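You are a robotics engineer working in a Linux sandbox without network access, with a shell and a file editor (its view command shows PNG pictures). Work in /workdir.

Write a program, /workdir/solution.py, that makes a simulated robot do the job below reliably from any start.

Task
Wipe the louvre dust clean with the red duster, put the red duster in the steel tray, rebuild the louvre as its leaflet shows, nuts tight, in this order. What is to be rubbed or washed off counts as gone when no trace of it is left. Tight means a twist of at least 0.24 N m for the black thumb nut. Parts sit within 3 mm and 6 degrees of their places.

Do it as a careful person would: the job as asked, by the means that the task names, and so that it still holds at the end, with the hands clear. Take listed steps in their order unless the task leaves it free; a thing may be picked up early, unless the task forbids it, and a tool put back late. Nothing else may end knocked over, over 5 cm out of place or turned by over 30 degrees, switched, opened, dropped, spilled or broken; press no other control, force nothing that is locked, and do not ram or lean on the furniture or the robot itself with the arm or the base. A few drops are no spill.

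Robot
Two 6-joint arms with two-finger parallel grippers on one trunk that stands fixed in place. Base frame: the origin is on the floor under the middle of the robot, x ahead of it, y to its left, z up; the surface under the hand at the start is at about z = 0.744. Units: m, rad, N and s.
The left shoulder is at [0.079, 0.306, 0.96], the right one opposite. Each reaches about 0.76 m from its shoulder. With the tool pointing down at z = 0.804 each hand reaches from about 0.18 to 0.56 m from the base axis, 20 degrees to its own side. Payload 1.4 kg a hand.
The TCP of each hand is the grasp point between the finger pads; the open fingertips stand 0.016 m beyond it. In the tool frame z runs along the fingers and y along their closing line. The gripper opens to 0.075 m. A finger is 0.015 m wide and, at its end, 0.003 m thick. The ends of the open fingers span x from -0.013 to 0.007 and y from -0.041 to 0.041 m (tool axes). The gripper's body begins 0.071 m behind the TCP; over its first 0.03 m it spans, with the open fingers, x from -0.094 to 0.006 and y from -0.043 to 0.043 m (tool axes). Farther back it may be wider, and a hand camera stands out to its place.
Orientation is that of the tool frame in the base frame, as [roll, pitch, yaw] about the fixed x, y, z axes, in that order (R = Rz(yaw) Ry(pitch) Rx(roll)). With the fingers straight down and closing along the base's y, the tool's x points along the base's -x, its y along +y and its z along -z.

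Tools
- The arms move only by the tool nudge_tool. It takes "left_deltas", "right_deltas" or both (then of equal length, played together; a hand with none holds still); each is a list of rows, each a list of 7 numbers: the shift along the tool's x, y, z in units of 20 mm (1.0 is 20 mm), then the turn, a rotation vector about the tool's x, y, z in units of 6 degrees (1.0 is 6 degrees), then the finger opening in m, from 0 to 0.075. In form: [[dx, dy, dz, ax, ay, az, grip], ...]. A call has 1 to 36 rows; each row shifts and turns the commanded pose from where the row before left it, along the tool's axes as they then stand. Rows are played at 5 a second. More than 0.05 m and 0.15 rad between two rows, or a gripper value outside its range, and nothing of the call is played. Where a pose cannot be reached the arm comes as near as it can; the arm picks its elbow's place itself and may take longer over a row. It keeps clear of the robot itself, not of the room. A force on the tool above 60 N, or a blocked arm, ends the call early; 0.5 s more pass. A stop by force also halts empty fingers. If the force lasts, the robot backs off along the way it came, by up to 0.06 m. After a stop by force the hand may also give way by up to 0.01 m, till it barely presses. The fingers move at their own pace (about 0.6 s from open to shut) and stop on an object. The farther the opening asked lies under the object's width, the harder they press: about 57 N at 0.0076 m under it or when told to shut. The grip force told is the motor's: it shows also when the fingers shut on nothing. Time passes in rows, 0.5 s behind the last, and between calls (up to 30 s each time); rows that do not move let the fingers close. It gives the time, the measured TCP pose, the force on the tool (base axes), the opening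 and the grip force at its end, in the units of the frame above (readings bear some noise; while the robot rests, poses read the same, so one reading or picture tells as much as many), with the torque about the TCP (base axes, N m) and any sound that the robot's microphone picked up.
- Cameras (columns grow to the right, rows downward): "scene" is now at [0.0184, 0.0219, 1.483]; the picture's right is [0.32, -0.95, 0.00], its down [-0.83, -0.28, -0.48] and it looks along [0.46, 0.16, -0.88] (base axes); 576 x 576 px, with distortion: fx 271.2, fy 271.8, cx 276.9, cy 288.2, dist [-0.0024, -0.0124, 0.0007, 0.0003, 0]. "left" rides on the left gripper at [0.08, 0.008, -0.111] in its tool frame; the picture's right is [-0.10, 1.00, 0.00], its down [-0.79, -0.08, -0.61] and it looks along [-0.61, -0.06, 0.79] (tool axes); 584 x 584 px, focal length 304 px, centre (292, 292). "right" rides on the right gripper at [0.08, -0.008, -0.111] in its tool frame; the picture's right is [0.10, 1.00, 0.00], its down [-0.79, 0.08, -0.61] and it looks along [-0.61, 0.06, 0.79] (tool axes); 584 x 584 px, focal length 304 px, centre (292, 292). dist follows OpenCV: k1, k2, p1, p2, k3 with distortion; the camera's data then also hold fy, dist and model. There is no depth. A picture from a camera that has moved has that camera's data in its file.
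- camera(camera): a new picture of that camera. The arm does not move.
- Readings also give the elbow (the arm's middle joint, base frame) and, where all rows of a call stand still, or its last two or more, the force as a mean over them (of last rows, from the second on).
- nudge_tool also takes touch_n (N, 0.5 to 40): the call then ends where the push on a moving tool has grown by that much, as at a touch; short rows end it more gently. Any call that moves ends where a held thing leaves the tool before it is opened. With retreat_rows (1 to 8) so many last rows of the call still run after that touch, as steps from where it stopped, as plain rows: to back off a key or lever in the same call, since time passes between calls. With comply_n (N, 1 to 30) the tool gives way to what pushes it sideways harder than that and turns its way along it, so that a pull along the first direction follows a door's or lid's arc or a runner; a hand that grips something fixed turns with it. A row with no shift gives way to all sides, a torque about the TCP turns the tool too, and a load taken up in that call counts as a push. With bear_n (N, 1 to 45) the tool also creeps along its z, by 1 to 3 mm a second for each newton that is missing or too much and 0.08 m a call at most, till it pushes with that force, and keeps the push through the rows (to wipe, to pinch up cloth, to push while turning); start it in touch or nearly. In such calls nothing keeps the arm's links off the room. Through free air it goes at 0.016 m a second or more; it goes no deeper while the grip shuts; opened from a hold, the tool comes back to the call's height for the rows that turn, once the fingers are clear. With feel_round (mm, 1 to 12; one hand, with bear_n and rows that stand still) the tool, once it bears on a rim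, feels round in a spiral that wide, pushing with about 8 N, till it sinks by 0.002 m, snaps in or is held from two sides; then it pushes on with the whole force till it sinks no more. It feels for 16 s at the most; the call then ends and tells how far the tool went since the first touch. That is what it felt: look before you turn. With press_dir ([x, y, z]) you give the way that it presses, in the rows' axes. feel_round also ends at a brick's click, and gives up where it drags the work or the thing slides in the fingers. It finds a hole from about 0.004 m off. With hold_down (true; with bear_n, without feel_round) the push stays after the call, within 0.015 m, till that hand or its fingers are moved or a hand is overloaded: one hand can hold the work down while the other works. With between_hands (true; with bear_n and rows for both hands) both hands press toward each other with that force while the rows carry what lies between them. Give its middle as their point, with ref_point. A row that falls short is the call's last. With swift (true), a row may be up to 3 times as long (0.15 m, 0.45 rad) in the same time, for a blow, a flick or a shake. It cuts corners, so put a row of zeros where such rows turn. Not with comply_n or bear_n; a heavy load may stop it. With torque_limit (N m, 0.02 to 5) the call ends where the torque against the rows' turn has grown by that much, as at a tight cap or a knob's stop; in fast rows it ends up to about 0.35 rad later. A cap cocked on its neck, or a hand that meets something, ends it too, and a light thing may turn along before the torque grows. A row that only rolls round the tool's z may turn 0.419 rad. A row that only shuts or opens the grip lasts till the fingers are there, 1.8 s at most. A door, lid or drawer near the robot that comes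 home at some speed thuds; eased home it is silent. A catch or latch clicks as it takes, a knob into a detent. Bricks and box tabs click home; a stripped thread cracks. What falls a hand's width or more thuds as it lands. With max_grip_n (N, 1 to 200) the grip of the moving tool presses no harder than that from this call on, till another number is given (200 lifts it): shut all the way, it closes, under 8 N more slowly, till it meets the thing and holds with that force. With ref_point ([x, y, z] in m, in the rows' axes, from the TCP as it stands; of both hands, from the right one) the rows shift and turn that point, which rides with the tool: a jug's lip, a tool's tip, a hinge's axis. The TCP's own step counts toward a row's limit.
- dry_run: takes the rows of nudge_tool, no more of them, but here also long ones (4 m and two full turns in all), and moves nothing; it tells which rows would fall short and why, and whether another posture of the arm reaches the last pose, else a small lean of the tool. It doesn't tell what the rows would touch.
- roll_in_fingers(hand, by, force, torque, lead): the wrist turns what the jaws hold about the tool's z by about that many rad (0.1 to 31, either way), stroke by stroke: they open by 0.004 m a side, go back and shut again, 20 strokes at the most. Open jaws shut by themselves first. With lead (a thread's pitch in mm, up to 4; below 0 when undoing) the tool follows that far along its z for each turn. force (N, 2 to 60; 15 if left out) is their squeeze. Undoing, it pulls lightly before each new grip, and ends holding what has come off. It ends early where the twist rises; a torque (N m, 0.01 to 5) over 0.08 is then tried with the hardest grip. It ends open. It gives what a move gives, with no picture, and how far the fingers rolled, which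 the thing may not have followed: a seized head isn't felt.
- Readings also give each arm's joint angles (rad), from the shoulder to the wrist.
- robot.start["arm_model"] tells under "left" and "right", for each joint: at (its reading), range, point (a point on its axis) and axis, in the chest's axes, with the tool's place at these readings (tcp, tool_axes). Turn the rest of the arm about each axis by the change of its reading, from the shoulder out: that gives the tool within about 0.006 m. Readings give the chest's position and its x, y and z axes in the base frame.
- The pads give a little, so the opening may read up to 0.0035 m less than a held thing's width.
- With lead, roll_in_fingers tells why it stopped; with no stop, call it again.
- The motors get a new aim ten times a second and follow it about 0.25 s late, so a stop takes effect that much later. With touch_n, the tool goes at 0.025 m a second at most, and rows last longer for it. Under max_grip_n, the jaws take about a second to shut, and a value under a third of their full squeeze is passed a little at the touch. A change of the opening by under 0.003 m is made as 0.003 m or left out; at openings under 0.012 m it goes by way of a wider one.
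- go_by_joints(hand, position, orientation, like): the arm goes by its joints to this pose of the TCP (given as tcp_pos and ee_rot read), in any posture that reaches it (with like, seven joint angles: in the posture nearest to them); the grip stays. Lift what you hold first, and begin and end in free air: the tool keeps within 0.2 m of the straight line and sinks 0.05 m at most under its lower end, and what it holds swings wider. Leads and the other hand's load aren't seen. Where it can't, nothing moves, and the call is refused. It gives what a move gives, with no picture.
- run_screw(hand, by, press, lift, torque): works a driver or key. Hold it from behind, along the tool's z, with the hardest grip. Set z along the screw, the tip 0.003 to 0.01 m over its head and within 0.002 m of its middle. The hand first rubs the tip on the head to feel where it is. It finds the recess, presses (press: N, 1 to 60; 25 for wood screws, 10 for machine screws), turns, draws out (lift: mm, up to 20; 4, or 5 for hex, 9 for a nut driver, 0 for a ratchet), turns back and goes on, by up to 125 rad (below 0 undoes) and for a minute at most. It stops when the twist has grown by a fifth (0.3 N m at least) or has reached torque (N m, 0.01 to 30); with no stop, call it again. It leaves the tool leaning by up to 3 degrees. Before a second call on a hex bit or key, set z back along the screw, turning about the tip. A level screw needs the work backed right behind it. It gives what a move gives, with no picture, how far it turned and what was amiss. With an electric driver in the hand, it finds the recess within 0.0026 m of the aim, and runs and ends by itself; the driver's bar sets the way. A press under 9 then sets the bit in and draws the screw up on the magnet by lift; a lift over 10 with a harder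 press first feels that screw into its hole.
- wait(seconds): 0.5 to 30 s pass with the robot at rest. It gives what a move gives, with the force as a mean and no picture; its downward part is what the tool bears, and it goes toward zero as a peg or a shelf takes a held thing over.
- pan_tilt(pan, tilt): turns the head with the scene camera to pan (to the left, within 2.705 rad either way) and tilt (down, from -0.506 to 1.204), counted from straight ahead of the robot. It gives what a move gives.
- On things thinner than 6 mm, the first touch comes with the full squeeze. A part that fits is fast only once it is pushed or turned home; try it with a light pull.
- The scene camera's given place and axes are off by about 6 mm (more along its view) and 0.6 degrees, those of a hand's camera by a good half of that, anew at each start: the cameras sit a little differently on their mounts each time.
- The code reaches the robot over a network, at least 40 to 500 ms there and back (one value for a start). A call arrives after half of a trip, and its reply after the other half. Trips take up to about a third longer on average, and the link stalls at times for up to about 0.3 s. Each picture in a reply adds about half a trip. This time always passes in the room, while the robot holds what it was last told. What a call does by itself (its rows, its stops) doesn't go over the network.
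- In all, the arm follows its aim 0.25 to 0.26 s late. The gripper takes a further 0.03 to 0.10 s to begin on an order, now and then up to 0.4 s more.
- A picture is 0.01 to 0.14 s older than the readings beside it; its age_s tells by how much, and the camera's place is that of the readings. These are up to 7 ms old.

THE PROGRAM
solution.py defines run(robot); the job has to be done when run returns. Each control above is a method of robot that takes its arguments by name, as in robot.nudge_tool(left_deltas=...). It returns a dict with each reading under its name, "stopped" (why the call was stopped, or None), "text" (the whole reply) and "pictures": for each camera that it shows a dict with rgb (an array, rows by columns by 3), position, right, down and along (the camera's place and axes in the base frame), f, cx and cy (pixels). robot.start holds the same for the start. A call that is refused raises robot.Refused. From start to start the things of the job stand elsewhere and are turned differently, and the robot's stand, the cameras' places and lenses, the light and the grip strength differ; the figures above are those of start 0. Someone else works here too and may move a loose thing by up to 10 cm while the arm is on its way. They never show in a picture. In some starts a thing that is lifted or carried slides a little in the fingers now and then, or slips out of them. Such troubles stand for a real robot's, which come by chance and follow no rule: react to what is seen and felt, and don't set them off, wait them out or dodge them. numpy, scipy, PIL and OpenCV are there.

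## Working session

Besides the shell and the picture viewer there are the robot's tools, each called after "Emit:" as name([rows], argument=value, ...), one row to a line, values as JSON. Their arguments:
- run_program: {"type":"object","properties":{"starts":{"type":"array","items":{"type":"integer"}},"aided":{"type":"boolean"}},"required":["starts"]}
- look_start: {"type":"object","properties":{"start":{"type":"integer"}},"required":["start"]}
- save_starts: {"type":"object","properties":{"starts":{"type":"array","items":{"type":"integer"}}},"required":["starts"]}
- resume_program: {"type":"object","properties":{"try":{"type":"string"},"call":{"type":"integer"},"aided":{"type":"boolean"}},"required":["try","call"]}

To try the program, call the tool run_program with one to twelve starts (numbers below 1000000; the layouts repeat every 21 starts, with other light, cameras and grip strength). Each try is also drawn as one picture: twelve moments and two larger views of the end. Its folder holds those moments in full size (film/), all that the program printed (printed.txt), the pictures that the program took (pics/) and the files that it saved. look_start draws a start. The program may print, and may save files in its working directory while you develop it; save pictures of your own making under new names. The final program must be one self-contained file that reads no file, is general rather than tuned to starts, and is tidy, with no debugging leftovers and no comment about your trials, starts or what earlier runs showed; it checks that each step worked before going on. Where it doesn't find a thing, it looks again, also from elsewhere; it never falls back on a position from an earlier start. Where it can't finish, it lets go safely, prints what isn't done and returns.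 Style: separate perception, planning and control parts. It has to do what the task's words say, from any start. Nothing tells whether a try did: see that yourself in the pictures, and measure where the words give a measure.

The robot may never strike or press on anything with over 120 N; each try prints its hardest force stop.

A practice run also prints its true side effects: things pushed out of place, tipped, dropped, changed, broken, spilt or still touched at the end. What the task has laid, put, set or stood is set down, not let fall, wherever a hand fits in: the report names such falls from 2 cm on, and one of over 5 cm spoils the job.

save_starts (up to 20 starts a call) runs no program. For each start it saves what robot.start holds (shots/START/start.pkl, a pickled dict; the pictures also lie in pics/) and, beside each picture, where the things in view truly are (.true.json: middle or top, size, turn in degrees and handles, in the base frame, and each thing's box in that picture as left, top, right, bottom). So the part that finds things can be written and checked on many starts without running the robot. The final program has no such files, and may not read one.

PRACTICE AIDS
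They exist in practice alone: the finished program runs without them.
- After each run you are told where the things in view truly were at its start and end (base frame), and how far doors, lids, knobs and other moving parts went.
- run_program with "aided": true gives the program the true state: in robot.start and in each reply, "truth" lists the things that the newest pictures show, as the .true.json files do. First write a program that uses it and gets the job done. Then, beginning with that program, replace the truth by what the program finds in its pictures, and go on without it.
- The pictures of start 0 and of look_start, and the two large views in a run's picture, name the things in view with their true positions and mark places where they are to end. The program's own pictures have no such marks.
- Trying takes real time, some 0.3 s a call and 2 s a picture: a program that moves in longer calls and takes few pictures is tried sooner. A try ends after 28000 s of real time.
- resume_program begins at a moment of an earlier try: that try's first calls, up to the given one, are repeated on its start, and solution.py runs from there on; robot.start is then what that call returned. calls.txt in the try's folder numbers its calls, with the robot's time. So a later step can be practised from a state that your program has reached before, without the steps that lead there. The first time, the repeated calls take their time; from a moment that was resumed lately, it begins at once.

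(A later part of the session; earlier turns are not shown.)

```bash
cd /workdir && cat dev/log.py | head -120; ./lg 059_start195 340 372 | cut -c1-220; grep -n "trim" src/*.py | cut -c1-160
```

```text
import pickle as _pk,time as _time,os as _os,traceback as _tb
np.set_printoptions(precision=2,suppress=True,linewidth=200)
SC=np.array([57.3]*3+[1000]*3)
_LOG=open('log.txt','w');_N=[0];_PICS=[];_T0=_time.time();_CELL=[None]
def LOG(*a): print(f'[{_N[0]}]',*a,file=_LOG,flush=True)
def P6(T): return np.r_[place_of(T)*1000,yaw_of(T)/DEG].round(1)
def TL(T):
    R=T[:3,:3];yaw=np.arctan2(-R[0,1],R[1,1]);return f'{(place_of(T)*1000).round(1)} yaw {yaw/DEG:.1f} tilt {np.arcsin(np.clip(-R[2,0],-1,1))/DEG:.1f} roll {np.arcsin(R[2,1])/DEG:.1f}'
class Spy:
    def __init__(s,robot): s.r=robot;s.start=robot.start;s.Refused=robot.Refused;s.truth={};s.t=0;s.last=robot.start;s.note(robot.start)
    def note(s,r):
        s.t=r.get('t',s.t)
        for t in r.get('truth',[]): s.truth[(t['name'],tuple(np.round(t.get('centre') or t['top'],2)))]=t
    def watch(s,r):
        c=_CELL[0];old=s.__dict__.setdefault('seen',[])
        for t in r.get('truth',[]):
            if not c or t['name'] in('red duster','louvre dust'): continue
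            p=apply(c.base,[t.get('centre') or t['top']])[0];same=[o for o in old if o[0]==t['name'] and norm(o[1]-p)<0.013]
            o=min(same,key=lambda o:norm(o[1]-p)) if same else None
            if o is None: old.append([t['name'],p])
            elif norm(o[1]-p)>0.002:
                if p[2]<-0.008 and o[1][2]<-0.008 and not(abs(p[0])<.03 and abs(p[1])<.14 and 'vane' in t['name']): LOG('  MOVED',t['name'].split()[-1],(o[1]*1000).round()[:2],'by',((p-o[1])*1000).round(),t.get('tilt'))
                o[1]=p
    def __getattr__(s,n):
        f=getattr(s.r,n)
        def g(**k):
            try: r=f(**k)
            except Exception as e: LOG('REFUSED',n,e);raise
            _N[0]+=1;s.note(r);s.watch(r);s.last=r
            if r.get('stopped'): LOG('STOPPED',n,r['stopped'],{a:b for a,b in k.items() if 'deltas' not in a})
            for line in r['text'].split('\n'):
                key=line.split(':')[0]
                if not(key in r and key not in('sound',) or line.startswith(('t:','truth')) or not line.strip()) and n!='camera': LOG('TEXT',line[:300])
            return r
        return g
def wrap_method(cls,name,after):
    f=getattr(cls,name)
    def g(self,*a,**k):
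        r=f(self,*a,**k);after(self,r,*a,**k);return r
    setattr(cls,name,g)
def _keep(cell,p,*a,**k):
    name=a[0].name if a and isinstance(a[0],Arm) else 'scene';arm=a[0] if name!='scene' else None
    _PICS.append(dict(n=_N[0],cam=name,camera=p.camera,blind=np.packbits(p.blind>0),shape=p.blind.shape,white=np.median((arm.whites if arm else cell.scene_whites) or [np.ones(3)],0),tool=arm.tool if arm else None,opening=arm.opening if arm else None,things=[(t.part.name,t.place,t.fitted) for t in cell.room.things],fits=[]));p.rec=_PICS[-1];_CELL[0]=cell
    if arm: LOG('pic',name,TL(arm.tool),'frame',getattr(p,'frame',None),'rest',arm.calibration.rest*SC)
wrap_method(Workplace,'picture',_keep);wrap_method(Workplace,'scene_picture',_keep)
def _fit(f,r,picture,shape,*a,**k):
    if shape is FRAME: picture.frame=(f.matched,f.seen)
    elif hasattr(picture,'rec') and hasattr(shape,'name'): picture.rec['fits'].append((shape.name,f.place,f.matched,f.seen))
wrap_method(Fit,'__init__',_fit)
def dump(robot,**extra):
    c=_CELL[0];_pk.dump(dict(pics=_PICS,truth=list(robot.truth.values()),base=c and c.base,table=c and c.room.table,leaflet=c and [(b.middle,b.half) for b in c.room.leaflet],**extra),open('data.pkl','wb'))
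class _Pk(_pk.Pickler):
    def persistent_id(s,o):
        if isinstance(o,Spy): return 'ROBOT'
        if isinstance(o,Grip): return 'GRIPS[%s]'%s.persistent_id(o.part)
        if isinstance(o,(type,Part,Shape)):
            for k,v in globals().items():
                if v is o and (not isinstance(o,type) or o.__module__==Box.__module__): return k
def checkpoint(obj,robot,name=''):
    with open(f'state{_N[0]}.pkl','wb') as f: _Pk(f,2).dump((obj,robot.truth))
    LOG('=== CHECKPOINT',name,'t',robot.t,'real',round(_time.time()-_T0))
def restore(robot):
    if 'RESUME' not in globals(): return None
    class U(_pk.Unpickler):
        def persistent_load(s,k): return robot if k=='ROBOT' else eval(k)
    obj,robot.truth=U(open(f'/workdir/runs/{RESUME[0]}/state{RESUME[1]}.pkl','rb')).load();_N[0]=RESUME[1];return obj
def TRUE(c,name,near):
    r=c.robot
    if not hasattr(c,'Fi'):
        d=[t for t in r.truth.values() if t['name']=='louvre dust']
        if not d: return ''
        c.Fi=pose([-0.0015,0.001,0])@inv(flat_pose(*d[0]['centre'],-yaw_of(c.base))@pose([-0.135,0,0]))
    ts=sorted([(apply(c.Fi,[t['centre']])[0],t) for t in r.last.get('truth',[]) if name in t['name'] and 'centre' in t],key=lambda x:norm(x[0]-near))[:1]
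    return ['true']+[((p*1000).round(1).tolist(),t.get('tilt')) for p,t in ts]
print=lambda *a,_p=print,**k:_p(*a,**k) if k else LOG("PRINT",str(a[0])[:90])
exec(open('/workdir/dev/compat.py').read())

341  seen [0 1.9]
341 sits True ['true' ([1 -110.8 -14.0] 1)]
341 == fitting the tie bar t 593.3 real 1226
344 stock bar(193-7) [1 1 2 0 1 4]
344 grasp right 1.33 [186.5 -80.5 -15.3] yaw 84.6 tilt 20.0 roll 0.0 -> [0 -74.2 12.1] yaw 90.0 tilt 20.0 roll 0.0 |[-0.4 -1.1 0.3] 0.8
348 fingers 0.009 51.1
353 held True fit 42/55/164 [0 0.1 0 0.3 0 -0] ['true' ([-0.4 -16.3 19.0] 0)] mine [-0.8 -15.7 19.7 89.7]
357  poise [0.2 0.4 0.8 0.4]
369 laid True [4 2 6] [5 -1 5] [-2 0 3] [-2 0 1] [-1 0 1] [-2 1 1]
src/20_shapes.py:172:STRIP = Part("trim strip", ["bluish"], (326, 29, 6), holes=[(-148.5, 4), (148.5, 4)],
src/65_grasps.py:260:    """Poses for a trim strip that slants down to the table behind a nut, each with the way that draws the nut to hand."""
src/70_arm.py:28:        self.lag, self.trim = self.LAG, np.zeros(6)
src/70_arm.py:120:        return joints + self.trim + self.lag * leads[1:] * np.abs(leads[1:])
src/70_arm.py:155:        What the load makes the joints sag is trimmed out of the aims that follow.
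src/70_arm.py:161:            self.trim += 0.7 * np.clip(self.calibration.joints(tool) - self.q, -0.012, 0.012) * (self.ROCKING == 0)
src/70_arm.py:178:        self.play(joints + self.trim + self.lag * creep + self.strain(point, -force * UP))
src/80_cell.py:94:        arm.trim[:] = 0
src/85_handling.py:197:        """Draws a far nut nearer with a trim strip, and puts the strip down on the way to its goal."""
src/90_job.py:23:        self.steps += [(f"fitting trim strip {i + 1}", "fit", STRIP, goal) for i, goal in enumerate(self.STRIP_GOALS)]
```

View /workdir/runs/060_start195/pics/406_right.png

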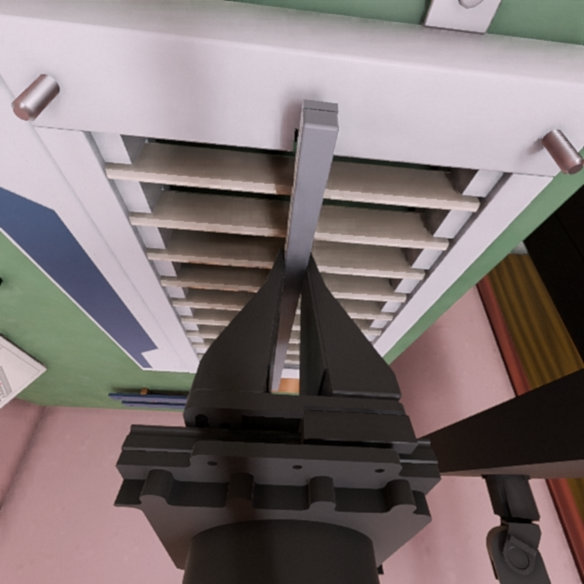

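```bash
cd /workdir && for r in 04[5-9] 05[0-9]; do for d in runs/${r}_start*; do [ -f $d/log.txt ] && grep -H -E "laid|bar is not seen|bar does not sit" $d/log.txt | sed -E 's#runs/##; s#/log.txt:# #; s/ +/ /g; s/\[ /[/g'; done; done | cut -c1-150
```

```text
047_start152 [359] laid True [5 2 4] [4 0 5] [-2 0 4] [0 -1 -1] [0 1 0] [-2 0 0]
047_start154 [394] laid True [4 3 7] [4 -1 5] [-2 1 2] [-1 0 1] [2 1 2] [0 2 2]
047_start155 [384] laid True [5 5 6] [5 -2 4] [1 1 2] [1 0 0] [1 0 0] [0 1 1]
047_start156 [350] laid True [4 2 5] [5 -1 3] [-1 -1 2] [1 -2 -1] [0 0 0] [-2 0 0]
047_start157 [423] laid True [4 4 8] [7 -3 6] [1 0 3] [0 -1 1] [-1 0 1] [-1 1 2]
047_start158 [348] laid True [4 2 5] [4 0 3] [-1 0 4] [0 -2 0] [-2 0 0] [-2 0 0]
047_start159 [483] laid True [3 2 5] [4 0 3] [-1 2 3] [-1 0 0] [0 0 0] [-1 2 0]
047_start160 [365] laid False [5 4 8] [6 2 7] [3 4 7] [3 4 8] [3 4 7] [2 5 8]
047_start160 [381] laid False [4 3 7] [5 2 7] [2 3 6] [0 1 8] [1 2 9] [0 2 9]
047_start160 [413] laid False [4 3 7] [4 2 6] [-2 2 5] [-1 1 5] [-1 2 8] [-1 2 8]
047_start160 [434] laid True [4 2 6] [4 -1 3] [-1 0 3] [0 -2 0] [1 0 1] [-1 1 1]
047_start161 [343] laid True [5 2 7] [3 -1 7] [-2 -1 3] [-1 -2 2] [-1 -1 2] [-2 -1 2]
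047_start172 [364] laid True [4 1 4] [5 0 2] [-2 1 1] [-1 -1 -1] [-2 -1 0] [-2 0 0]
047_start181 [369] laid True [3 2 5] [4 -1 3] [-2 0 3] [-1 -1 0] [-1 0 0] [-2 1 1]
047_start193 [331] laid True [4 2 5] [5 0 3] [-2 1 2] [-2 -1 0] [-1 -1 2] [-3 0 1]
052_start162 [352] laid True [1 1 4] [4 -1 3] [0 0 3] [1 -1 -1] [2 -1 0] [0 0 1]
052_start163 [365] laid True [4 1 4] [5 -1 3] [-2 -1 4] [0 -3 -2] [0 -1 0] [-2 -1 0]
052_start164 [358] laid True [3 3 6] [4 -1 5] [-2 0 3] [-2 -1 1] [-2 0 2] [-3 0 2]
052_start165 [355] laid True [5 4 6] [5 -1 4] [-2 1 3] [-1 -1 0] [-1 1 1] [-1 1 1]
052_start166 [369] laid False [5 4 8] [4 4 7] [-3 1 6] [-3 1 8] [-3 2 9] [-4 2 9]
052_start166 [385] laid False [4 4 8] [3 3 8] [-3 1 7] [-2 2 9] [-3 2 9] [-4 2 9]
052_start166 [423] laid True [5 3 7] [4 2 7] [-1 -1 3] [0 -1 2] [0 0 2] [-1 0 2]
052_start168 [328] laid True [6 1 4] [6 0 3] [-2 -1 4] [1 -3 -1] [2 0 0] [-1 0 1]
052_start169 [375] laid True [5 -1 4] [5 -7 4] [-6 -6 4] [-5 -8 4] [-2 0 4] [-3 0 4]
052_start169 [389] TROUBLE the tie bar is not seen down in its seat
052_start169 [432] laid True [5 3 5] [4 0 4] [-1 -1 3] [0 -2 0] [-1 0 1] [-2 1 1]
052_start170 [310] laid False [4 1 6] [3 -2 6] [-2 -3 6] [0 -3 5] [0 -2 6] [-2 -2 6]
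052_start170 [333] laid True [4 3 6] [3 1 6] [-4 1 6] [-4 0 0] [-3 2 4] [-4 2 4]
052_start171 [387] laid True [4 5 6] [5 -2 4] [0 2 1] [0 0 0] [0 0 0] [0 2 1]
052_start173 [362] laid True [4 2 5] [4 0 5] [-2 0 4] [-1 -1 -1] [1 2 0] [-1 1 0]
052_start174 [385] laid True [2 3 6] [4 -1 3] [-2 0 3] [-1 -1 1] [-1 0 1] [-2 1 1]
052_start175 [516] laid True [3 3 5] [3 -2 5] [-1 0 1] [0 -1 0] [0 -1 0] [-1 0 0]
057_start177 [333] laid True [5 2 3] [5 -1 4] [-1 -1 3] [1 -2 -1] [1 0 0] [-1 0 0]
057_start178 [419] laid True [3 3 4] [4 -4 3] [1 -1 0] [2 -2 -3] [1 -1 -3] [1 1 -1]
057_start179 [348] laid True [5 1 7] [4 1 6] [-2 0 3] [0 -2 2] [-1 0 2] [-2 0 2]
057_start180 [429] laid True [3 2 4] [4 0 3] [1 2 3] [1 0 -1] [2 0 -1] [0 1 1]
057_start182 [359] laid True [5 4 6] [4 0 6] [-3 -1 3] [-1 -3 1] [1 1 1] [-1 0 2]
057_start183 [350] laid False [4 3 7] [6 1 6] [2 3 6] [2 2 7] [2 3 7] [1 3 7]
057_start183 [367] laid False [4 4 7] [5 3 7] [3 4 7] [2 3 8] [2 3 8] [1 4 8]
057_start183 [402] laid True [3 3 6] [6 -1 5] [-1 1 1] [-1 -1 1] [0 -1 2] [0 1 2]
057_start184 [370] laid True [5 1 4] [5 -1 3] [-6 -6 4] [-4 -6 4] [-6 -5 5] [-7 -4 5]
057_start184 [384] TROUBLE the tie bar is not seen down in its seat
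057_start184 [426] laid True [4 3 6] [4 3 6] [-3 -1 5] [-2 -2 0] [-1 0 1] [-2 0 1]
057_start185 [371] laid True [4 4 6] [5 0 6] [-2 0 4] [-1 0 1] [0 -1 2] [-2 1 1]
057_start186 [365] laid True [5 5 7] [7 2 7] [-2 0 3] [-1 -1 1] [-2 0 1] [-2 1 2]
057_start187 [362] laid True [4 3 6] [5 -1 4] [-1 -1 4] [1 -1 1] [-1 0 1] [-1 0 1]
057_start189 [368] laid True [5 1 6] [4 1 7] [-2 0 4] [0 -2 1] [-1 0 2] [-3 -1 2]
057_start190 [368] laid True [5 0 3] [5 -5 3] [-6 -7 3] [-4 -7 3] [-4 -2 5] [-5 -2 5]
057_start190 [382] TROUBLE the tie bar is not seen down in its seat
057_start190 [429] laid True [4 4 7] [3 2 7] [-3 -1 6] [-1 -1 2] [-1 1 4] [-2 1 4]
059_start195 [369] laid True [4 2 6] [5 -1 5] [-2 0 3] [-2 0 1] [-1 0 1] [-2 1 1]
```

```bash
cd /workdir && cat dev/ed.py && cp -r src keep/src_058 && python - <<'E'
import re
p='src/85_handling.py';s=open(p).read()
a=s.index('class BarLayer:');b=s.index('class NutSetter:')
old=s[a:b]
open('dev/oldbar.py','w').write(old.replace('class BarLayer','class OldBar'))
new='''class BarLayer:
    """Lays the tie bar in. One lower corner leads: it has room in the near pocket, and is slid to that pocket's walls.

    A stance tells how far the corner is from the end wall, the side wall and the floor (mm), how the bar is rolled
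    and pitched about it (degrees), and how hard it pushes toward the end wall, the side wall and the floor (N).
    In the stages, the height counts from where the corner has got to.
    """

    START = np.array([4.5, 5, 13, 12, 3, 0, 0, 0])
    LANDING = np.array([(4.5, 5, -7, 12, 3, 0, 0, 3),
                        (4.5, 5, 0, 12, 3, 0, 0, 4)])
    SLIDING = np.array([(4.5, 0, 0, 12, 3, 0, 4, 5),
                        (0, 0, 0, 12, 3, 5, 3, 6),
                        (0, 0, -3, 0, 3, 2, 2, 5),
                        (0, 0, -0.5, 0, 0.5, 4, 0, 4),
                        (-2, 0, -0.5, 0, 0.5, 5, 0, 2)])

    def __init__(self, arm, goal, in_hand):
        self.arm, self.side = arm, np.sign(place_of(inv(goal) @ arm.calibration.root)[1])
        corner = pose(BAR.size * [-0.5, 0.5 * self.side, -1])
        self.pocket, self.corner, self.stance = goal @ corner, in_hand @ corner, self.START

    def tools(self, stances):
        turns = rot_about(1, -stances[..., 4] * DEG) @ rot_about(0, -self.side * stances[..., 3] * DEG)
        return self.pocket @ pose(stances[..., :3] * [1, -self.side, 1] * MM, turns) @ inv(self.corner)

    def gaps(self):
        return place_of(inv(self.pocket) @ self.arm.tool @ self.corner) * [1, -self.side, 1] / MM

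    def move(self, stance):
        stances, self.stance = np.linspace(self.stance, stance, 5)[1:], stance
        forces = stances[:, 5:] * [-1, self.side, -1] @ self.pocket[:3, :3].T
        self.arm.play(self.arm.led(self.tools(stances)) + self.arm.strain(place_of(self.corner), forces))

    def go_through(self, stages):
        """Where friction keeps the corner off a wall, pushes harder. Gives the height at which it ends."""
        for along, aside, rise, roll, pitch, *pushes in stages:
            for _ in range(3):
                self.move(np.r_[along, aside, self.gaps()[2] + rise, roll, pitch, pushes])
                more = 0.5 * np.r_[self.gaps()[:2] > 1, 0] * pushes
                if not (roll and more.any()):
                    break
                pushes = more + pushes
        return self.gaps()[2]

    def lead_in(self):
        """Tells whether the near end went into its pocket."""
        self.arm.poise(self.tools(self.START), place_of(self.corner), SEATS[BAR].play)
        landed = self.go_through(self.LANDING)
        return self.go_through(self.SLIDING) < landed - 1.2

    def lay_in(self):
        """With the near end in, the loosened fingers swing the bar so that its far end finds its pocket."""
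        if not self.lead_in():
            return False
        along, aside, up = self.gaps()
        self.arm.let_go(BAR.size[1] + 0.003)
        self.stance, *swings = [(along - 0.5 * i, aside + swing, up - 1, 0, 0.5, 0, 0, 0) for i, swing in enumerate((0, 9, 0, -5, -10, 0))]
        for stance in swings:
            self.move(stance)
        return True


'''
open(p,'w').write(s[:a]+new+s[b:])
E
cat > dev/x6.py <<'E'
exec(open('/workdir/dev/oldbar.py').read())
def _old_lead(s):
    s.arm.poise(s.tools(s.STANCES[0]), place_of(s.corner), SEATS[BAR].play)
    for a,b in zip(s.STANCES,s.STANCES[1:]):
        s.move(a,b);_H.setdefault('mv',[]).append(BarLayer.gaps(s).round().astype(int))
    return BarLayer.gaps(s)[2]<=6
OldBar.lead_in=_old_lead
_restore=restore
def restore(robot):
    job=_restore(robot)
    for arm in job.workplace.arms if job else []:
        arm.take(robot.start)
        if not arm.parked: arm.aim=arm.reading;arm.anchor()
    return job
def _trials(j):
    f=j.fitter;goal=flat_pose(0,0,0.008,np.pi/2)
    todo=_H.setdefault('todo',[(M,e) for e in ERRS for M in METHODS()])
    while todo:
        if not f.holding: j.fetch(BAR,goal)
        M,e=todo.pop(0);arm=f.grasp.arm
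        seen=f.carry(0.02)
        L=M(arm,f.grasp.goal,f.in_hand@pose(np.array(e)*MM));r=L.lead_in()
        t=TRUE(j.workplace,'tie bar',0*UP)
        LOG('TRIAL',M.__name__,e,seen,'says',r,t[1:],*_H.pop('mv'))
        arm.play([arm.q]);arm.press(raised(arm.tool,0.03))
Job.trials=_trials
_loud('trials')
STEPS=lambda s:[x for x in s if x[1]=='look_round']+[('trials','trials')]+[x for x in s if x[2:3]==(BAR,)]
E
python dev/build.py log.py job.py "METHODS=lambda:(OldBar,BarLayer)" "ERRS=[(0,0,0),(0,0,-4),(0,0,2.5),(0,1.5,0),(0,-1.5,0),(2,0,0),(-2,0,0),(0,1.5,-4),(0,-1.5,-4),(0,1.5,2),(0,-1.5,2),(0,0,0)]" x6.py "RESUME=('059_start195',341)"
```

```text
def sub(f,*pairs):
    import glob
    f=glob.glob('/workdir/src/%s*'%f)[0] if f[0].isdigit() else '/workdir/'+f
    s=open(f).read()
    for a,b in pairs:
        assert a in s,(f,a);s=s.replace(a,b)
    open(f,'w').write(s)
def cut(f,a,b,new):
    import glob
    f=glob.glob('/workdir/src/%s*'%f)[0] if f[0].isdigit() else '/workdir/'+f
    s=open(f).read();i=s.index(a);j=s.index(b,i+1) if b else len(s);open(f,'w').write(s[:i]+new+s[j:])
```

Emit:
resume_program(try="058_start195", call=347, aided=true)

```text
start 195: the program ran to its end; ended at 1591 s after 510 calls; force stops 7, the hardest at 85 N; side effects: none; picture: runs/061_start195/film.png
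truly, at the start (base frame, m): red duster middle [0.532, -0.454, 0.756], its own corners [[0.594, -0.426, 0.737], [0.457, -0.475, 0.737], [0.511, -0.527, 0.738], [0.527, -0.385, 0.74]], 28% lying open; louvre dust middle [0.54, -0.12, 0.773], turned -97.0 degrees; steel tray top [0.346, -0.575, 0.74], turned -109.0 degrees; washed vane middle [0.419, 0.227, 0.757], turned -93.0 degrees; washed vane middle [0.418, 0.201, 0.757], turned -93.0 degrees; washed vane middle [0.417, 0.175, 0.757], turned -93.0 degrees; washed vane middle [0.415, 0.149, 0.757], turned -93.0 degrees; washed vane middle [0.414, 0.123, 0.757], turned -93.0 degrees; washed vane middle [0.337, -0.334, 0.757], turned -94.0 degrees; washed vane middle [0.336, -0.36, 0.757], turned -94.0 degrees; washed vane middle [0.334, -0.386, 0.757], turned -94.0 degrees; washed vane middle [0.332, -0.412, 0.757], turned -94.0 degrees; tie bar middle [0.598, -0.135, 0.744], turned -103.0 degrees; trim strip middle [0.6, 0.343, 0.751], turned -6.0 degrees; trim strip middle [0.593, 0.283, 0.751], turned -6.0 degrees; black thumb nut middle [0.388, -0.04, 0.743], turned 30.0 degrees
truly, at the end (base frame, m): red duster middle [0.352, -0.576, 0.757], its own corners [[0.414, -0.588, 0.744], [0.28, -0.516, 0.741], [0.298, -0.576, 0.742], [0.378, -0.527, 0.744]], 23% lying open; steel tray top [0.346, -0.575, 0.74], turned -109.0 degrees; washed vane middle [0.423, 0.007, 0.759], turned -97.0 degrees; washed vane middle [0.418, -0.02, 0.759], turned -97.0 degrees; washed vane middle [0.415, -0.048, 0.759], turned -97.0 degrees; washed vane middle [0.412, -0.075, 0.759], turned -97.0 degrees; washed vane middle [0.408, -0.103, 0.759], turned -97.0 degrees; washed vane middle [0.405, -0.131, 0.759], turned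 -97.0 degrees; washed vane middle [0.401, -0.159, 0.759], turned -97.0 degrees; washed vane middle [0.398, -0.187, 0.759], turned -97.0 degrees; washed vane middle [0.395, -0.215, 0.759], turned -97.0 degrees; tie bar middle [0.362, -0.04, 0.777], turned -96.0 degrees; trim strip middle [0.6, 0.343, 0.751], turned -6.0 degrees; trim strip middle [0.593, 0.283, 0.751], turned -6.0 degrees; black thumb nut middle [0.477, -0.493, 0.743], turned -31.0 degrees; black thumb nut middle [0.668, -0.102, 0.743], turned 77.0 degrees
```

```bash
cd /workdir && grep -E "TRIAL|STOPPED|TROUBLE|laid" runs/061_start195/log.txt | sed -E 's/ +/ /g; s/\[ /[/g; s/,//g' | cut -c1-260
```

```text
[365] TRIAL OldBar (0 0 0) True says False [([2.9 6.3 9.0] 1)] [5 3 9] [5 2 8] [1 3 9] [2 4 10] [1 4 9] [1 5 9]
[382] TRIAL BarLayer (0 0 0) True says True [([0.7 -0.0 4.0] 1)] [3 4 10] [3 4 11] [4 1 10] [-3 -1 9] [-2 -1 6] [-1 0 6] [-3 0 6]
[401] TRIAL OldBar (0 0 -4) True says False [([3.1 4.3 11.0] 2)] [4 4 7] [5 3 7] [2 4 7] [2 3 8] [1 4 9] [1 4 8]
[417] TRIAL BarLayer (0 0 -4) True says True [([-0.3 -0.2 2.0] 1)] [4 4 7] [5 4 7] [4 0 7] [-4 0 6] [-4 0 1] [-3 0 1] [-4 0 2]
[434] TRIAL OldBar (0 0 2.5) True says False [([8.0 5.9 7.0] 1)] [4 4 13] [6 4 11] [2 5 11] [3 6 10] [4 6 10] [4 7 10]
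[453] TRIAL BarLayer (0 0 2.5) True says True [([2.3 3.2 5.0] 1)] [5 7 11] [5 7 12] [5 -2 12] [-3 -1 11] [1 -1 8] [2 1 10] [2 1 10]
[467] TRIAL OldBar (0 1.5 0) True says False [([6.1 4.7 7.0] 1)] [3 4 11] [4 3 10] [1 4 9] [2 4 11] [3 5 11] [1 5 11]
[484] TRIAL BarLayer (0 1.5 0) True says True [([1.3 3.1 4.0] 1)] [4 5 11] [4 6 11] [3 -2 9] [-3 -2 8] [0 -2 5] [1 0 7] [1 0 7]
[502] TRIAL OldBar (0 -1.5 0) True says False [([4.0 5.4 7.0] 2)] [3 5 11] [5 4 10] [2 5 10] [3 6 11] [4 5 11] [2 7 11]
[522] TRIAL BarLayer (0 -1.5 0) True says True [([-0.5 0.8 1.0] 1)] [4 6 10] [4 5 11] [4 0 9] [-3 1 8] [-2 1 7] [-2 1 5] [0 2 6] [0 2 6]
[536] TRIAL OldBar (2 0 0) True says False [([4.1 4.4 7.0] 2)] [4 5 11] [6 4 11] [3 4 10] [3 5 11] [4 5 11] [3 6 11]
[556] TRIAL BarLayer (2 0 0) True says True [([1.3 3.1 5.0] 2)] [2 4 10] [3 4 10] [3 -1 8] [-2 0 8] [1 -1 5] [2 1 7] [2 1 8]
[580] TRIAL OldBar (-2 0 0) True says False [([8.0 5.9 8.0] 3)] [2 6 10] [3 5 10] [0 6 9] [1 7 9] [2 7 10] [1 7 10]
[609] TRIAL BarLayer (-2 0 0) True says False [([13.1 -27.7 4.0] 3)] [-13 -3 10] [-13 -2 11] [-13 -2 10] [-16 0 9] [-14 1 10] [-13 3 14] [-14 4 14]
[639] TRIAL OldBar (0 1.5 -4) False says False [([15.1 -27.5 4.0] 3)] [-12 -1 5] [-11 -1 5] [-14 1 4] [-12 2 5] [-12 2 6] [-12 2 6]
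[672] TRIAL BarLayer (0 1.5 -4) False says False [([23.1 -27.5 5.0] 2)] [-13 -2 6] [-12 -1 6] [-12 -1 5] [-13 1 4] [-14 2 4] [-11 4 3] [-10 5 3] [-10 6 6] [-10 7 8]
[695] STOPPED nudge_tool stopped in row 3 (right hand): the force on the tool passed its limit at 78 N (the readings are from after the stop); the commanded pose is now the measured one {}
[695] TROUBLE the right arm stopped: stopped in row 3 (right hand): the force on the tool passed its limit at 78 N (the readings are from after the stop); the commanded pose is now the measured one
[719] STOPPED nudge_tool stopped in row 3 (right hand): the force on the tool passed its limit at 81 N (the readings are from after the stop); the commanded pose is now the measured one {}
[719] TROUBLE the right arm stopped: stopped in row 3 (right hand): the force on the tool passed its limit at 81 N (the readings are from after the stop); the commanded pose is now the measured one
[743] STOPPED nudge_tool stopped in row 3 (right hand): the force on the tool passed its limit at 79 N (the readings are from after the stop); the commanded pose is now the measured one {}
[743] TROUBLE the right arm stopped: stopped in row 3 (right hand): the force on the tool passed its limit at 79 N (the readings are from after the stop); the commanded pose is now the measured one
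[767] STOPPED nudge_tool stopped in row 3 (right hand): the force on the tool passed its limit at 85 N (the readings are from after the stop); the commanded pose is now the measured one {}
[767] TROUBLE the right arm stopped: stopped in row 3 (right hand): the force on the tool passed its limit at 85 N (the readings are from after the stop); the commanded pose is now the measured one
[791] STOPPED nudge_tool stopped in row 3 (right hand): the force on the tool passed its limit at 78 N (the readings are from after the stop); the commanded pose is now the measured one {}
[791] TROUBLE the right arm stopped: stopped in row 3 (right hand): the force on the tool passed its limit at 78 N (the readings are from after the stop); the commanded pose is now the measured one
[815] STOPPED nudge_tool stopped in row 3 (right hand): the force on the tool passed its limit at 84 N (the readings are from after the stop); the commanded pose is now the measured one {}
[815] TROUBLE the right arm stopped: stopped in row 3 (right hand): the force on the tool passed its limit at 84 N (the readings are from after the stop); the commanded pose is now the measured one
[839] STOPPED nudge_tool stopped in row 3 (right hand): the force on the tool passed its limit at 85 N (the readings are from after the stop); the commanded pose is now the measured one {}
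[839] TROUBLE the right arm stopped: stopped in row 3 (right hand): the force on the tool passed its limit at 85 N (the readings are from after the stop); the commanded pose is now the measured one
```

```bash
cd /workdir; ./lg 061_start195 536 745 | cut -c1-210; grep -E "held" runs/061_start195/log.txt | sed -E 's/ +/ /g; s/\[ /[/g; s/,//g' | head -14 | cut -c1-200
```

```text
536 TRIAL OldBar (2 0 0) True says False [([4.1 4.4 7.0] 2)] [4 5 11] [6 4 11] [3 4 10] [3 5 11] [4 5 11] [3 6 11] |[-2.4 -0.3 -0.9] -2.5
542 held True fit 44/50/164 [0 -0.1 0 0 -0.1 -0.2] ['true' ([-1.4 -8.3 12.0] 2)] mine [0.7 -12.6 21.6 90]
549  poise [-0.3 -0.3 -1.1 -1.8]
556 TRIAL BarLayer (2 0 0) True says True [([1.3 3.1 5.0] 2)] [2 4 10] [3 4 10] [3 -1 8] [-2 0 8] [1 -1 5] [2 1 7] [2 1 8] |[-0.6 -0.9 -0.1] -3.0
562 held True fit 46/50/164 [0 -0.6 0 -0.4 -0.1 -0.3] ['true' ([-2.1 -10.4 10.0] 2)] mine [-0.3 -14.9 18.7 89.8]
574  poise [-0.1 0 -0.1 -0.9]
580 TRIAL OldBar (-2 0 0) True says False [([8 5.9 8.0] 3)] [2 6 10] [3 5 10] [0 6 9] [1 7 9] [2 7 10] [1 7 10] |[-1.9 -1.3 -3.7] -2.7
586 held True fit 18/41/164 [0 -0.1 0 0.1 -0.1 -0] ['true' ([1.4 -6 13.0] 3)] mine [2.9 -14.6 23.4 88.7]
602  poise [-2.8 -5.2 -7.3 6.7]
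606  SLID bar [4 -1 2] tilt 13 h 10
608  SLID bar [-2 1 -3] tilt 3 h 12
609 TRIAL BarLayer (-2 0 0) True says False [([13.1 -27.7 4.0] 3)] [-13 -3 10] [-13 -2 11] [-13 -2 10] [-16 0 9] [-14 1 10] [-13 3 14] [-14 4 14]
611  SLID bar [-1 1 -4] tilt 4 h 29 |[-6.8 -2.3 -15.4] -1.4
614  SLID bar [-2 -2 10] tilt 4 h 22
616  SLID bar [5 2 -0] tilt 2 h 34
617 held UNSEEN fit 0/13/152 [0 0 0 0 0 0.1] ['true' ([-0.7 10.9 30.0] 2)] mine [1 1.5 33.8 89.4]
621  SLID bar [-3 -2 -2] tilt 13 h 13
633  poise [-1.7 -3.9 -5.9 2.2]
636  SLID bar [3 -1 -0] tilt 13 h 9
639 TRIAL OldBar (0 1.5 -4) False says False [([15.1 -27.5 4.0] 3)] [-12 -1 5] [-11 -1 5] [-14 1 4] [-12 2 5] [-12 2 6] [-12 2 6]
640  SLID bar [-4 3 -5] tilt 3 h 14 |[-2 -0.4 -18] -4.0
642  SLID bar [-3 -2 -2] tilt 11 h 46
644  SLID bar [1 -2 10] tilt 4 h 18
646  SLID bar [5 4 1] tilt 2 h 38
647 held UNSEEN fit 1/15/152 [0 0 0 0 -0.1 0.1] ['true' ([-1.7 10.8 36.0] 2)] mine [-0.2 2.1 37.8 89.7]
651  SLID bar [-3 -2 -3] tilt 12 h 12
663  poise [-2.7 -5.8 -9.1 2.9]
664  SLID bar [0 -4 1] tilt 12 h 10
670  SLID bar [1 1 -3] tilt 2 h 10
672 TRIAL BarLayer (0 1.5 -4) False says False [([23.1 -27.5 5.0] 2)] [-13 -2 6] [-12 -1 6] [-12 -1 5] [-13 1 4] [-14 2 4] [-11 4 3] [-10 5 3] [-10 6 6] [-10 7 8]
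673  SLID bar [-2 3 -4] tilt 2 h 14 |[-6.4 -2.3 -13.5] -1.8
678 held True fit 9/14/152 [0 0 0 -0.1 0.2 -0.3] ['true' ([2 5.2 20.0] 6)] mine [3.9 -0.6 33.1 63.7]
680  SLID bar [2 3 2] tilt 4 h 22
682  SLID bar [-3 -5 2] tilt 10 h 17
684  SLID bar [4 4 1] tilt 5 h 19
686  SLID bar [-4 -4 2] tilt 12 h 15
688  SLID bar [4 4 -1] tilt 5 h 18
690  SLID bar [-4 -5 3] tilt 13 h 13
691  SLID bar [-1 2 -4] tilt 13 h 18
692  SLID bar [4 3 1] tilt 6 h 19
694  SLID bar [-3 -6 3] tilt 13 h 12
694  poise [-5.1 -2.1 -15.4 12.1]
695 STOPPED nudge_tool stopped in row 3 (right hand): the force on the tool passed its limit at 78 N (the readings are from after the stop); the commanded pose is now the measured one {}
695  SLID bar [1 4 -3] tilt 12 h 19
695 TROUBLE the right arm stopped: stopped in row 3 (right hand): the force on the tool passed its limit at 78 N (the readings are from after the stop); the commanded pose is now the measured one |[-4.4 1.4 -19
696 ROUTE GAP -0.4
702 held UNSEEN fit 0/13/164 [0 0 0 -37077.7 248418.7 47182.2] ['true' ([-8.5 42.2 39.0] 4)] mine [-6.7 36.2 48.7 63]
706  SLID bar [-3 -1 -0] tilt 11 h 16
708  SLID bar [3 3 -0] tilt 4 h 18
710  SLID bar [-3 -4 1] tilt 11 h 15
712  SLID bar [3 3 -1] tilt 5 h 18
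714  SLID bar [-2 -5 4] tilt 12 h 12
715  SLID bar [-1 2 -3] tilt 13 h 17
716  SLID bar [4 3 1] tilt 5 h 18
718  SLID bar [-3 -5 3] tilt 13 h 12
718  poise [-2.7 -5.3 -12 11.8]
719 STOPPED nudge_tool stopped in row 3 (right hand): the force on the tool passed its limit at 81 N (the readings are from after the stop); the commanded pose is now the measured one {}
719  SLID bar [0 3 -4] tilt 11 h 20
719 TROUBLE the right arm stopped: stopped in row 3 (right hand): the force on the tool passed its limit at 81 N (the readings are from after the stop); the commanded pose is now the measured one |[-5.5 -0.3 -1
720 ROUTE GAP -0.6
725  SLID bar [2 3 -3] tilt 3 h 50
726 held UNSEEN fit 0/24/164 [0 0 0 -23062.8 155005.4 29288.4] ['true' ([-10.5 41.9 41.0] 3)] mine [-8.1 36 49.8 64]
730  SLID bar [-3 -3 1] tilt 12 h 17
732  SLID bar [3 2 -0] tilt 5 h 19
734  SLID bar [-3 -3 1] tilt 13 h 17
736  SLID bar [3 3 0] tilt 5 h 20
738  SLID bar [-4 -4 1] tilt 13 h 16
740  SLID bar [4 4 -1] tilt 5 h 20
742  SLID bar [-3 -7 3] tilt 14 h 14
742  poise [-2.1 -2.5 -9.6 13.6]
743 STOPPED nudge_tool stopped in row 3 (right hand): the force on the tool passed its limit at 79 N (the readings are from after the stop); the commanded pose is now the measured one {}
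743  SLID bar [0 3 -4] tilt 11 h 22
743 TROUBLE the right arm stopped: stopped in row 3 (right hand): the force on the tool passed its limit at 79 N (the readings are from after the stop); the commanded pose is now the measured one |[-5.5 -0.3 -1
744 ROUTE GAP -0.5
[354] held True fit 44/58/164 [0. 0.3 -0. 0. -0.1 -0.1] ['true' ([-0.2 -18.3 17.0] 1)] mine [0.2 -20.3 18.3 89.6]
[371] held True fit 48/56/164 [0. 0.2 0. 0.5 -0.1 0.1] ['true' ([-2.1 -10.4 16.0] 0)] mine [-2.1 -11.8 19. 90.4]
[388] held True fit 48/54/164 [0. 0.3 0. 0.8 -0.1 0.2] ['true' ([-1.7 -13.4 17.0] 1)] mine [-1.5 -15.4 20. 90.1]
[407] held True fit 42/53/164 [0. -0.1 0. 0. -0. -0.1] ['true' ([-1.7 -13.4 14.0] 0)] mine [-1.5 -16.1 17.1 90. ]
[423] held True fit 48/54/164 [0. 0.3 0. 0.8 -0.1 0.2] ['true' ([-0.9 -12.3 15.0] 0)] mine [-0.2 -14.5 19.1 90.1]
[440] held True fit 32/52/164 [0. 0. -0. 0. -0. -0.1] ['true' ([0.6 -8.1 13.0] 3)] mine [1.5 -9.8 23. 90.3]
[459] held True fit 45/50/164 [0.1 0.4 -0. 0.7 -0.1 0. ] ['true' ([-2.9 -12.6 11.0] 2)] mine [-1.5 -14.4 18.8 90. ]
[473] held True fit 39/49/164 [0.1 0.3 -0. 0.5 -0.1 -0. ] ['true' ([-1.1 -10.3 11.0] 2)] mine [-0.2 -12.1 20.6 90. ]
[490] held True fit 42/49/164 [0. 0.3 -0. 0.5 -0. 0.1] ['true' ([-2.1 -10.4 10.0] 1)] mine [-1.2 -12.9 18.5 90. ]
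[508] held True fit 42/49/164 [0.1 0.2 -0. 0.5 -0.1 -0. ] ['true' ([-2.2 -9.5 12.0] 2)] mine [-0.3 -11.6 21. 90.1]
[528] held True fit 45/50/164 [0. 0.3 0. 0.6 -0.1 0.1] ['true' ([-2.0 -11.4 11.0] 2)] mine [-0.9 -13.7 20.9 90.1]
[542] held True fit 44/50/164 [0. -0.1 0. -0. -0.1 -0.2] ['true' ([-1.4 -8.3 12.0] 2)] mine [0.7 -12.6 21.6 90. ]
[562] held True fit 46/50/164 [0. -0.6 0. -0.4 -0.1 -0.3] ['true' ([-2.1 -10.4 10.0] 2)] mine [-0.3 -14.9 18.7 89.8]
[586] held True fit 18/41/164 [-0. -0.1 0. 0.1 -0.1 -0. ] ['true' ([1.4 -6.0 13.0] 3)] mine [2.9 -14.6 23.4 88.7]
```

```bash
cd /workdir && ls runs/061_start195/pics | grep png | tr '\n' ' '; tail -30 runs/061_start195/calls.txt | cut -c1-200; sed -n 80,125p src/80_cell.py; grep -n "def held_place" -A32 src/50_finding.py
```

```text
393_right.png 397_right.png 406_right.png 424_right.png 442_right.png 461_right.png 478_right.png 496_right.png 515_right.png 530_right.png 547_right.png 566_right.png 587_right.png 601_right.png 622_right.png 646_right.png 676_right.png 678_right.png 707_right.png 709_right.png 741_right.png 764_right.png 766_right.png 789_right.png 791_right.png 814_right.png 816_right.png 839_right.png 841_right.png 864_right.png 866_right.png 889_right.png 891_right.png 913_right.png 915_right.png 828 1515.2 s camera
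829 1519.2 s nudge_tool
830 1522.6 s nudge_tool
831 1525.1 s nudge_tool
832 1529.5 s nudge_tool
833 1530.6 s nudge_tool
834 1534.0 s nudge_tool
835 1536.5 s nudge_tool
836 1540.9 s nudge_tool
837 1542.0 s nudge_tool
838 1545.4 s nudge_tool
839 1547.9 s nudge_tool
840 1552.3 s nudge_tool
841 1553.5 s nudge_tool
842 1556.9 s nudge_tool
843 1559.4 s nudge_tool
844 1563.8 s nudge_tool
845 1565.0 s nudge_tool
846 1567.2 s nudge_tool
847 1571.0 s nudge_tool
848 1572.0 s go_by_joints
849 1576.2 s nudge_tool
850 1576.4 s camera
851 1577.8 s nudge_tool
852 1578.1 s camera
853 1579.9 s nudge_tool
854 1581.6 s nudge_tool
855 1583.0 s nudge_tool
856 1584.7 s nudge_tool
857 1591.1 s nudge_tool
        fit = self.register(picture, 2.25 * arm.calibration.doubt(arm.q), arm.whites)
        if fit:
            arm.calibration.learn(arm.q, picture.camera, fit.information)
        return picture

    def way_to(self, arm, joints, load=None, grip=None):
        """Rows that take an arm to these joint angles round all that stands in the room."""
        opening = max(arm.opening, grip or 0)
        path, gap = route(self.room, arm.calibration, arm.aimed_joints, joints, opening, load)
        return arm.paced(path, 1.0 if load is None else 0.7)

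    def travel(self, arm, tool, load=None, grip=None):
        arm.play(self.way_to(arm, arm.calibration.joints(tool), load, grip), grip)
        arm.anchor()
        arm.trim[:] = 0

    def park(self, arm):
        if not arm.parked:
            self.room.idle_arm = self.other(arm).blocks()
            arm.play(self.way_to(arm, parking_place(self.room, arm.calibration)))
            arm.parked = True
        self.room.idle_arm = arm.blocks()

    def other(self, arm):
        return self.arms[arm is self.arms[0]]

    def use(self, arm):
        """Clears the way for an arm, and calibrates it before its first work."""
        self.park(self.other(arm))
        if not arm.calibration.views:
            self.calibrate(arm)

    def look(self, arm, points, **wishes):
        """A picture of these points or, if the hand has no room for that, of points nearer to the frame's far half."""
        points = np.atleast_2d(points)
        for share in (0, 0.25, 0.5, 0.75):
            shift = share * ([0.05, 0, 0] - points.mean(0)) * [1, 1, 0]
            joints, _ = viewpoint(self.room, arm.calibration, arm.q, points + shift, **wishes)
            if joints is not None:
                arm.play(self.way_to(arm, joints, grip=Hand.OPEN), Hand.OPEN)
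                return self.picture(arm)
        raise Trouble(f"the {arm.name} hand finds no place to look from")

    def calibrate(self, arm):
        outward = -place_of(arm.calibration.root)
        heading, side = np.arctan2(outward[1], outward[0]), arm.kinematics.side
274:def held_place(picture, part, place, pads, tones):
275-    """Where a part is seen in the fingers, or None. It may have slid, and a wide part shows if it has pivoted too."""
276-    if part is NUT:
277-        fit = Fit(picture, NUT, place, spread((0.3, 0.7, 0.1), (2.5, 0.4, 0.7)), tones=tones)
278-        return fit.place if fit.share > 0.45 + 45 * norm(fit.motion[3:]) else None
279-    results = []
280-    for pitch in (0, 4, -4, 8, -8):
281-        doubt = spread((0.3, 1.5 if pitch else 0.7, 0.1), (0.8, 0.4, 0.7))
282-        fit = Fit(picture, part, pads @ pose(rotation=rot_about(1, pitch * DEG)) @ inv(pads) @ place, doubt, tones=tones)
283-        guess, plainness = by_ends([picture], part, fit.place, tones, 0.04)
284-        has_end = picture.shows(ends_of(part, np.array([fit.place, guess])[:1 + (plainness > 0.45)])).any()
285-        fit = Fit(picture, part, guess if has_end else fit.place, doubt / 2, tones=tones)
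286-        results.append((fit.share + 0.3 * plainness - 0.04 * abs(pitch), fit, plainness))
287-        if results[0][1].share > 0.7 or part is not STRIP:
288-            break
289-    _, fit, plainness = max(results, key=lambda result: result[0])
290-    lacks_end = plainness < 0.2 and picture.shows(ends_of(part, fit.place)).any()
291-    return fit.place if fit.share > 0.42 and not lacks_end else None
```

```bash
cd /workdir && grep -n "^class Fit" -A95 src/30_pictures.py; grep -n "^def by_ends" -A28 src/50_finding.py
```

```text
157:class Fit:
158-    """A shape laid onto the edges in a picture.
159-
160-    The shape may move about a pivot, by as much as the covariance of such motions allows.
161-    """
162-
163-    TRIALS = np.random.default_rng(0).normal(size=(24000, 6)).clip(-2.2, 2.2) * 1.2
164-    WEAKEST_EDGE = 4
165-
166-    def __init__(self, picture, shape, place, covariance, pivot=None, screens=(), tones=None):
167-        self.picture, self.covariance, self.tones = picture, covariance, tones or shape.tones
168-        self.start = place if pivot is None else pivot
169-        self.in_pivot = inv(self.start) @ place
170-        points, tangents = shape.outline(apply(inv(place), [picture.eye])[0])
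171-        free = ~np.any([np.zeros(len(points), bool)] + [box.hides(apply(place, points), picture.eye) for box in screens], 0)
172-        self.points, self.tangents = apply(self.in_pivot, points[free]), tangents[free] @ self.in_pivot[:3, :3].T
173-        self.total, self.pivot = len(points), self.start
174-        self.matched = self.seen = 0
175-        self.information = np.zeros((6, 6))
176-        if picture.shows(apply(self.start, self.points)).sum() >= 6:
177-            self.search()
178-
179-    @property
180-    def place(self):
181-        return self.pivot @ self.in_pivot
182-
183-    @property
184-    def share(self):
185-        return self.matched / max(self.seen, 1)
186-
187-    @property
188-    def motion(self):
189-        return untwist(inv(self.start) @ self.pivot)
190-
191-    def slopes(self, pivot, normals):
192-        """How far each point moves across its edge, in pixels, for each small motion of the pivot."""
193-        local = self.picture.in_camera(apply(pivot, self.points))
194-        scaled = normals * self.picture.focal / np.maximum(local[:, 2:], 1e-3)
195-        pull = np.c_[scaled, -(scaled * local[:, :2]).sum(1) / np.maximum(local[:, 2], 1e-3)]
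196-        pull = pull @ self.picture.camera[:3, :3].T @ pivot[:3, :3]
197-        return np.c_[np.cross(self.points, pull), pull]
198-
199-    def search(self):
200-        world = apply(self.start, self.points)
201-        shown = self.picture.shows(world)
202-        slopes = self.slopes(self.start, self.picture.normals(world, self.tangents @ self.start[:3, :3].T))[shown]
203-        doubt = np.sqrt(np.einsum("ni,ij,nj->n", slopes, self.covariance, slopes).mean())
204-        if doubt < 1.5:
205-            guesses, radii = [self.start], (4, 3, 2.5)
206-        else:
207-            guesses = [self.start] + self.guesses(doubt, slopes)
208-            radii = (10, 7, 5, 3.5, 2.5, 2.5) if doubt > 10 else (5, 3.5, 2.5, 2.5)
209-        results = [self.refine(pivot, radii) for pivot in guesses]
210-        _, self.pivot, self.matched, self.seen, self.information = max(results, key=lambda result: result[0])
211-
212-    def guesses(self, doubt, slopes):
213-        """The few motions, out of many tried, that lay the outline best onto the blurred picture."""
214-        picture = self.picture
215-        motions = self.TRIALS[:int(np.clip(150 * doubt ** 2, 1500, len(self.TRIALS)))]
216-        motions = motions @ np.linalg.cholesky(self.covariance).T
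217-        world = apply(self.start, self.points)
218-        near = np.flatnonzero(np.abs(picture.project(world) - picture.centre).max(1) < picture.centre.max() + 2 * doubt)
219-        near = near[np.linspace(0, len(near) - 1, min(len(near), 130)).astype(int)]
220-        normals = picture.normals(world[near], self.tangents[near] @ self.start[:3, :3].T)
221-        pivots = self.start @ twist(motions)
222-        scores = (picture.agreement(picture.project(apply(pivots, self.points[near])), normals, self.tones, doubt / 5) ** 2).sum(1)
223-        metric, chosen = slopes.T @ slopes / len(slopes), []
224-        for _ in range(5):
225-            best = scores.argmax()
226-            chosen.append(pivots[best])
227-            apart = motions - motions[best]
228-            scores[((apart @ metric) * apart).sum(1) < max(2.5, doubt / 3) ** 2] = -1
229-        return chosen
230-
231-    def measure(self, pivot, radius):
232-        """The strongest rise of the tone near each point: where it is, its normal, and whether there is one."""
233-        picture = self.picture
234-        world = apply(pivot, self.points)
235-        pixels, normals = picture.project(world), picture.normals(world, self.tangents @ pivot[:3, :3].T)
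236-        steps = np.arange(-radius - 1, radius + 1.01, 0.5)
237-        across = pixels[:, None] + normals[:, None] * steps[:, None]
238-        aside = (normals[:, ::-1] * [-1.5, 1.5])[:, None]
239-        profiles = np.array([sum(picture.read(picture.tone(tone), across + k * aside) for k in (-1, 0, 1)) / 3
240-                             for tone in self.tones])
241-        rise, steps = (profiles[..., 2:] - profiles[..., :-2]).max(0), steps[1:-1]
242-        peak = (rise * (1 - 0.4 * (steps / radius) ** 2))[:, 1:-1].argmax(1) + 1
243-        before, at, after = (rise[np.arange(len(peak)), peak + k] for k in (-1, 0, 1))
244-        offset = steps[peak] + np.clip(0.25 * (before - after) / np.minimum(before - 2 * at + after, -1e-6), -0.5, 0.5)
245-        shown = picture.shows(world)
246-        return pixels + normals * offset[:, None], normals, shown & (at > self.WEAKEST_EDGE), shown
247-
248-    def refine(self, pivot, radii):
249-        prior = np.linalg.inv(self.covariance)
250-        for radius in radii:
251-            edges, normals, found, shown = self.measure(pivot, radius)
252-            for _ in range(4):
```

```bash
cd /workdir && cat runs/04[5-9]_*/log.txt runs/05[0-7]_*/log.txt 2>/dev/null | grep " poise" | sed -E 's/.*poise//; s/[][]//g' | python -c "
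import sys,numpy as np
a=np.array([[float(x) for x in l.split()] for l in sys.stdin]);print(len(a))
print('xy',np.percentile(np.hypot(a[:,1],a[:,2]),[50,90,99,99.7,100]).round(1),'z',np.percentile(a[:,3],[0,.3,1,50,99,99.7,100]).round(1))"
cat runs/04[5-9]_*/log.txt runs/05[0-7]_*/log.txt | grep "held True" | sed -E 's/.*fit ([0-9]+)\/([0-9]+)\/([0-9]+).*/\1 \2 \3/' | awk '{k=int($3/20)*20; if(!(k in m)||$2<m[k])m[k]=$2; if(!(k in n)||$1<n[k])n[k]=$1; c[k]++} END{for(k in m)print "total~"k,"n",c[k],"min seen",m[k],"min matched",n[k]}' | sort
```

```text
616
xy [0.7 1.1 2.3 2.8 3.4] z [-3.3 -2.8 -2.6 -0.2  2.6  2.9  3.7]
total~140 n 331 min seen 30 min matched 20
total~160 n 52 min seen 32 min matched 19
total~200 n 32 min seen 50 min matched 34
total~220 n 69 min seen 44 min matched 20
total~40 n 225 min seen 24 min matched 17
```

```bash
cd /workdir && python - <<'E'
import sys;sys.path.insert(0,'dev')
from ed import sub
sub('70',('''            if norm((apply(self.tool, [point]) - apply(tool, [point]))[0] * [1, 1, 0.2]) < tolerance * (1 + attempt / 4):
                break
''','''            miss = (apply(self.tool, [point]) - apply(tool, [point]))[0]
            if norm(miss * [1, 1, 0.2]) < tolerance * (1 + attempt / 4):
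                return
        if norm(miss) > 0.007:
            raise Trouble(f"something keeps the {self.name} hand from its place")
'''))
sub('50',("return fit.place if fit.share > 0.42 and not lacks_end else None","return fit.place if fit.share > 0.42 and fit.matched > 13 and not lacks_end else None"))
sub('dev/job.py',("*_H.pop('mv')[:6]","*_H.pop('mv')[:-5 if r else None]"))
E
cat > dev/x6.py <<'E'
def _trials(j):
    f=j.fitter;goal=flat_pose(0,0,0.008,np.pi/2)
    todo=_H.setdefault('todo',list(ERRS))
    while todo:
        if not f.holding: j.fetch(BAR,goal)
        e=todo.pop(0);arm=f.grasp.arm
        seen=f.carry(0.02)
        L=BarLayer(arm,f.grasp.goal,f.in_hand@pose(np.array(e)*MM));r=L.lead_in()
        t=TRUE(j.workplace,'tie bar',0*UP)
        LOG('TRIAL',arm.name,e,seen,'says',r,t[1:],*_H.pop('mv'))
        arm.play([arm.q]);arm.press(raised(arm.tool,0.05))
        if len(todo)%2==0: f.put_aside()
Job.trials=_trials
_loud('trials')
STEPS=lambda s:s[:13]+[('trials','trials')]+s[13:14]
E
python dev/build.py log.py job.py "ERRS=[(0,1,-3.5),(0,-1.5,2.5),(0,-1,-3.5),(0,1.5,2.5),(2,0,0),(-2,0,0)]" x6.py
```

```text
(no output)
```

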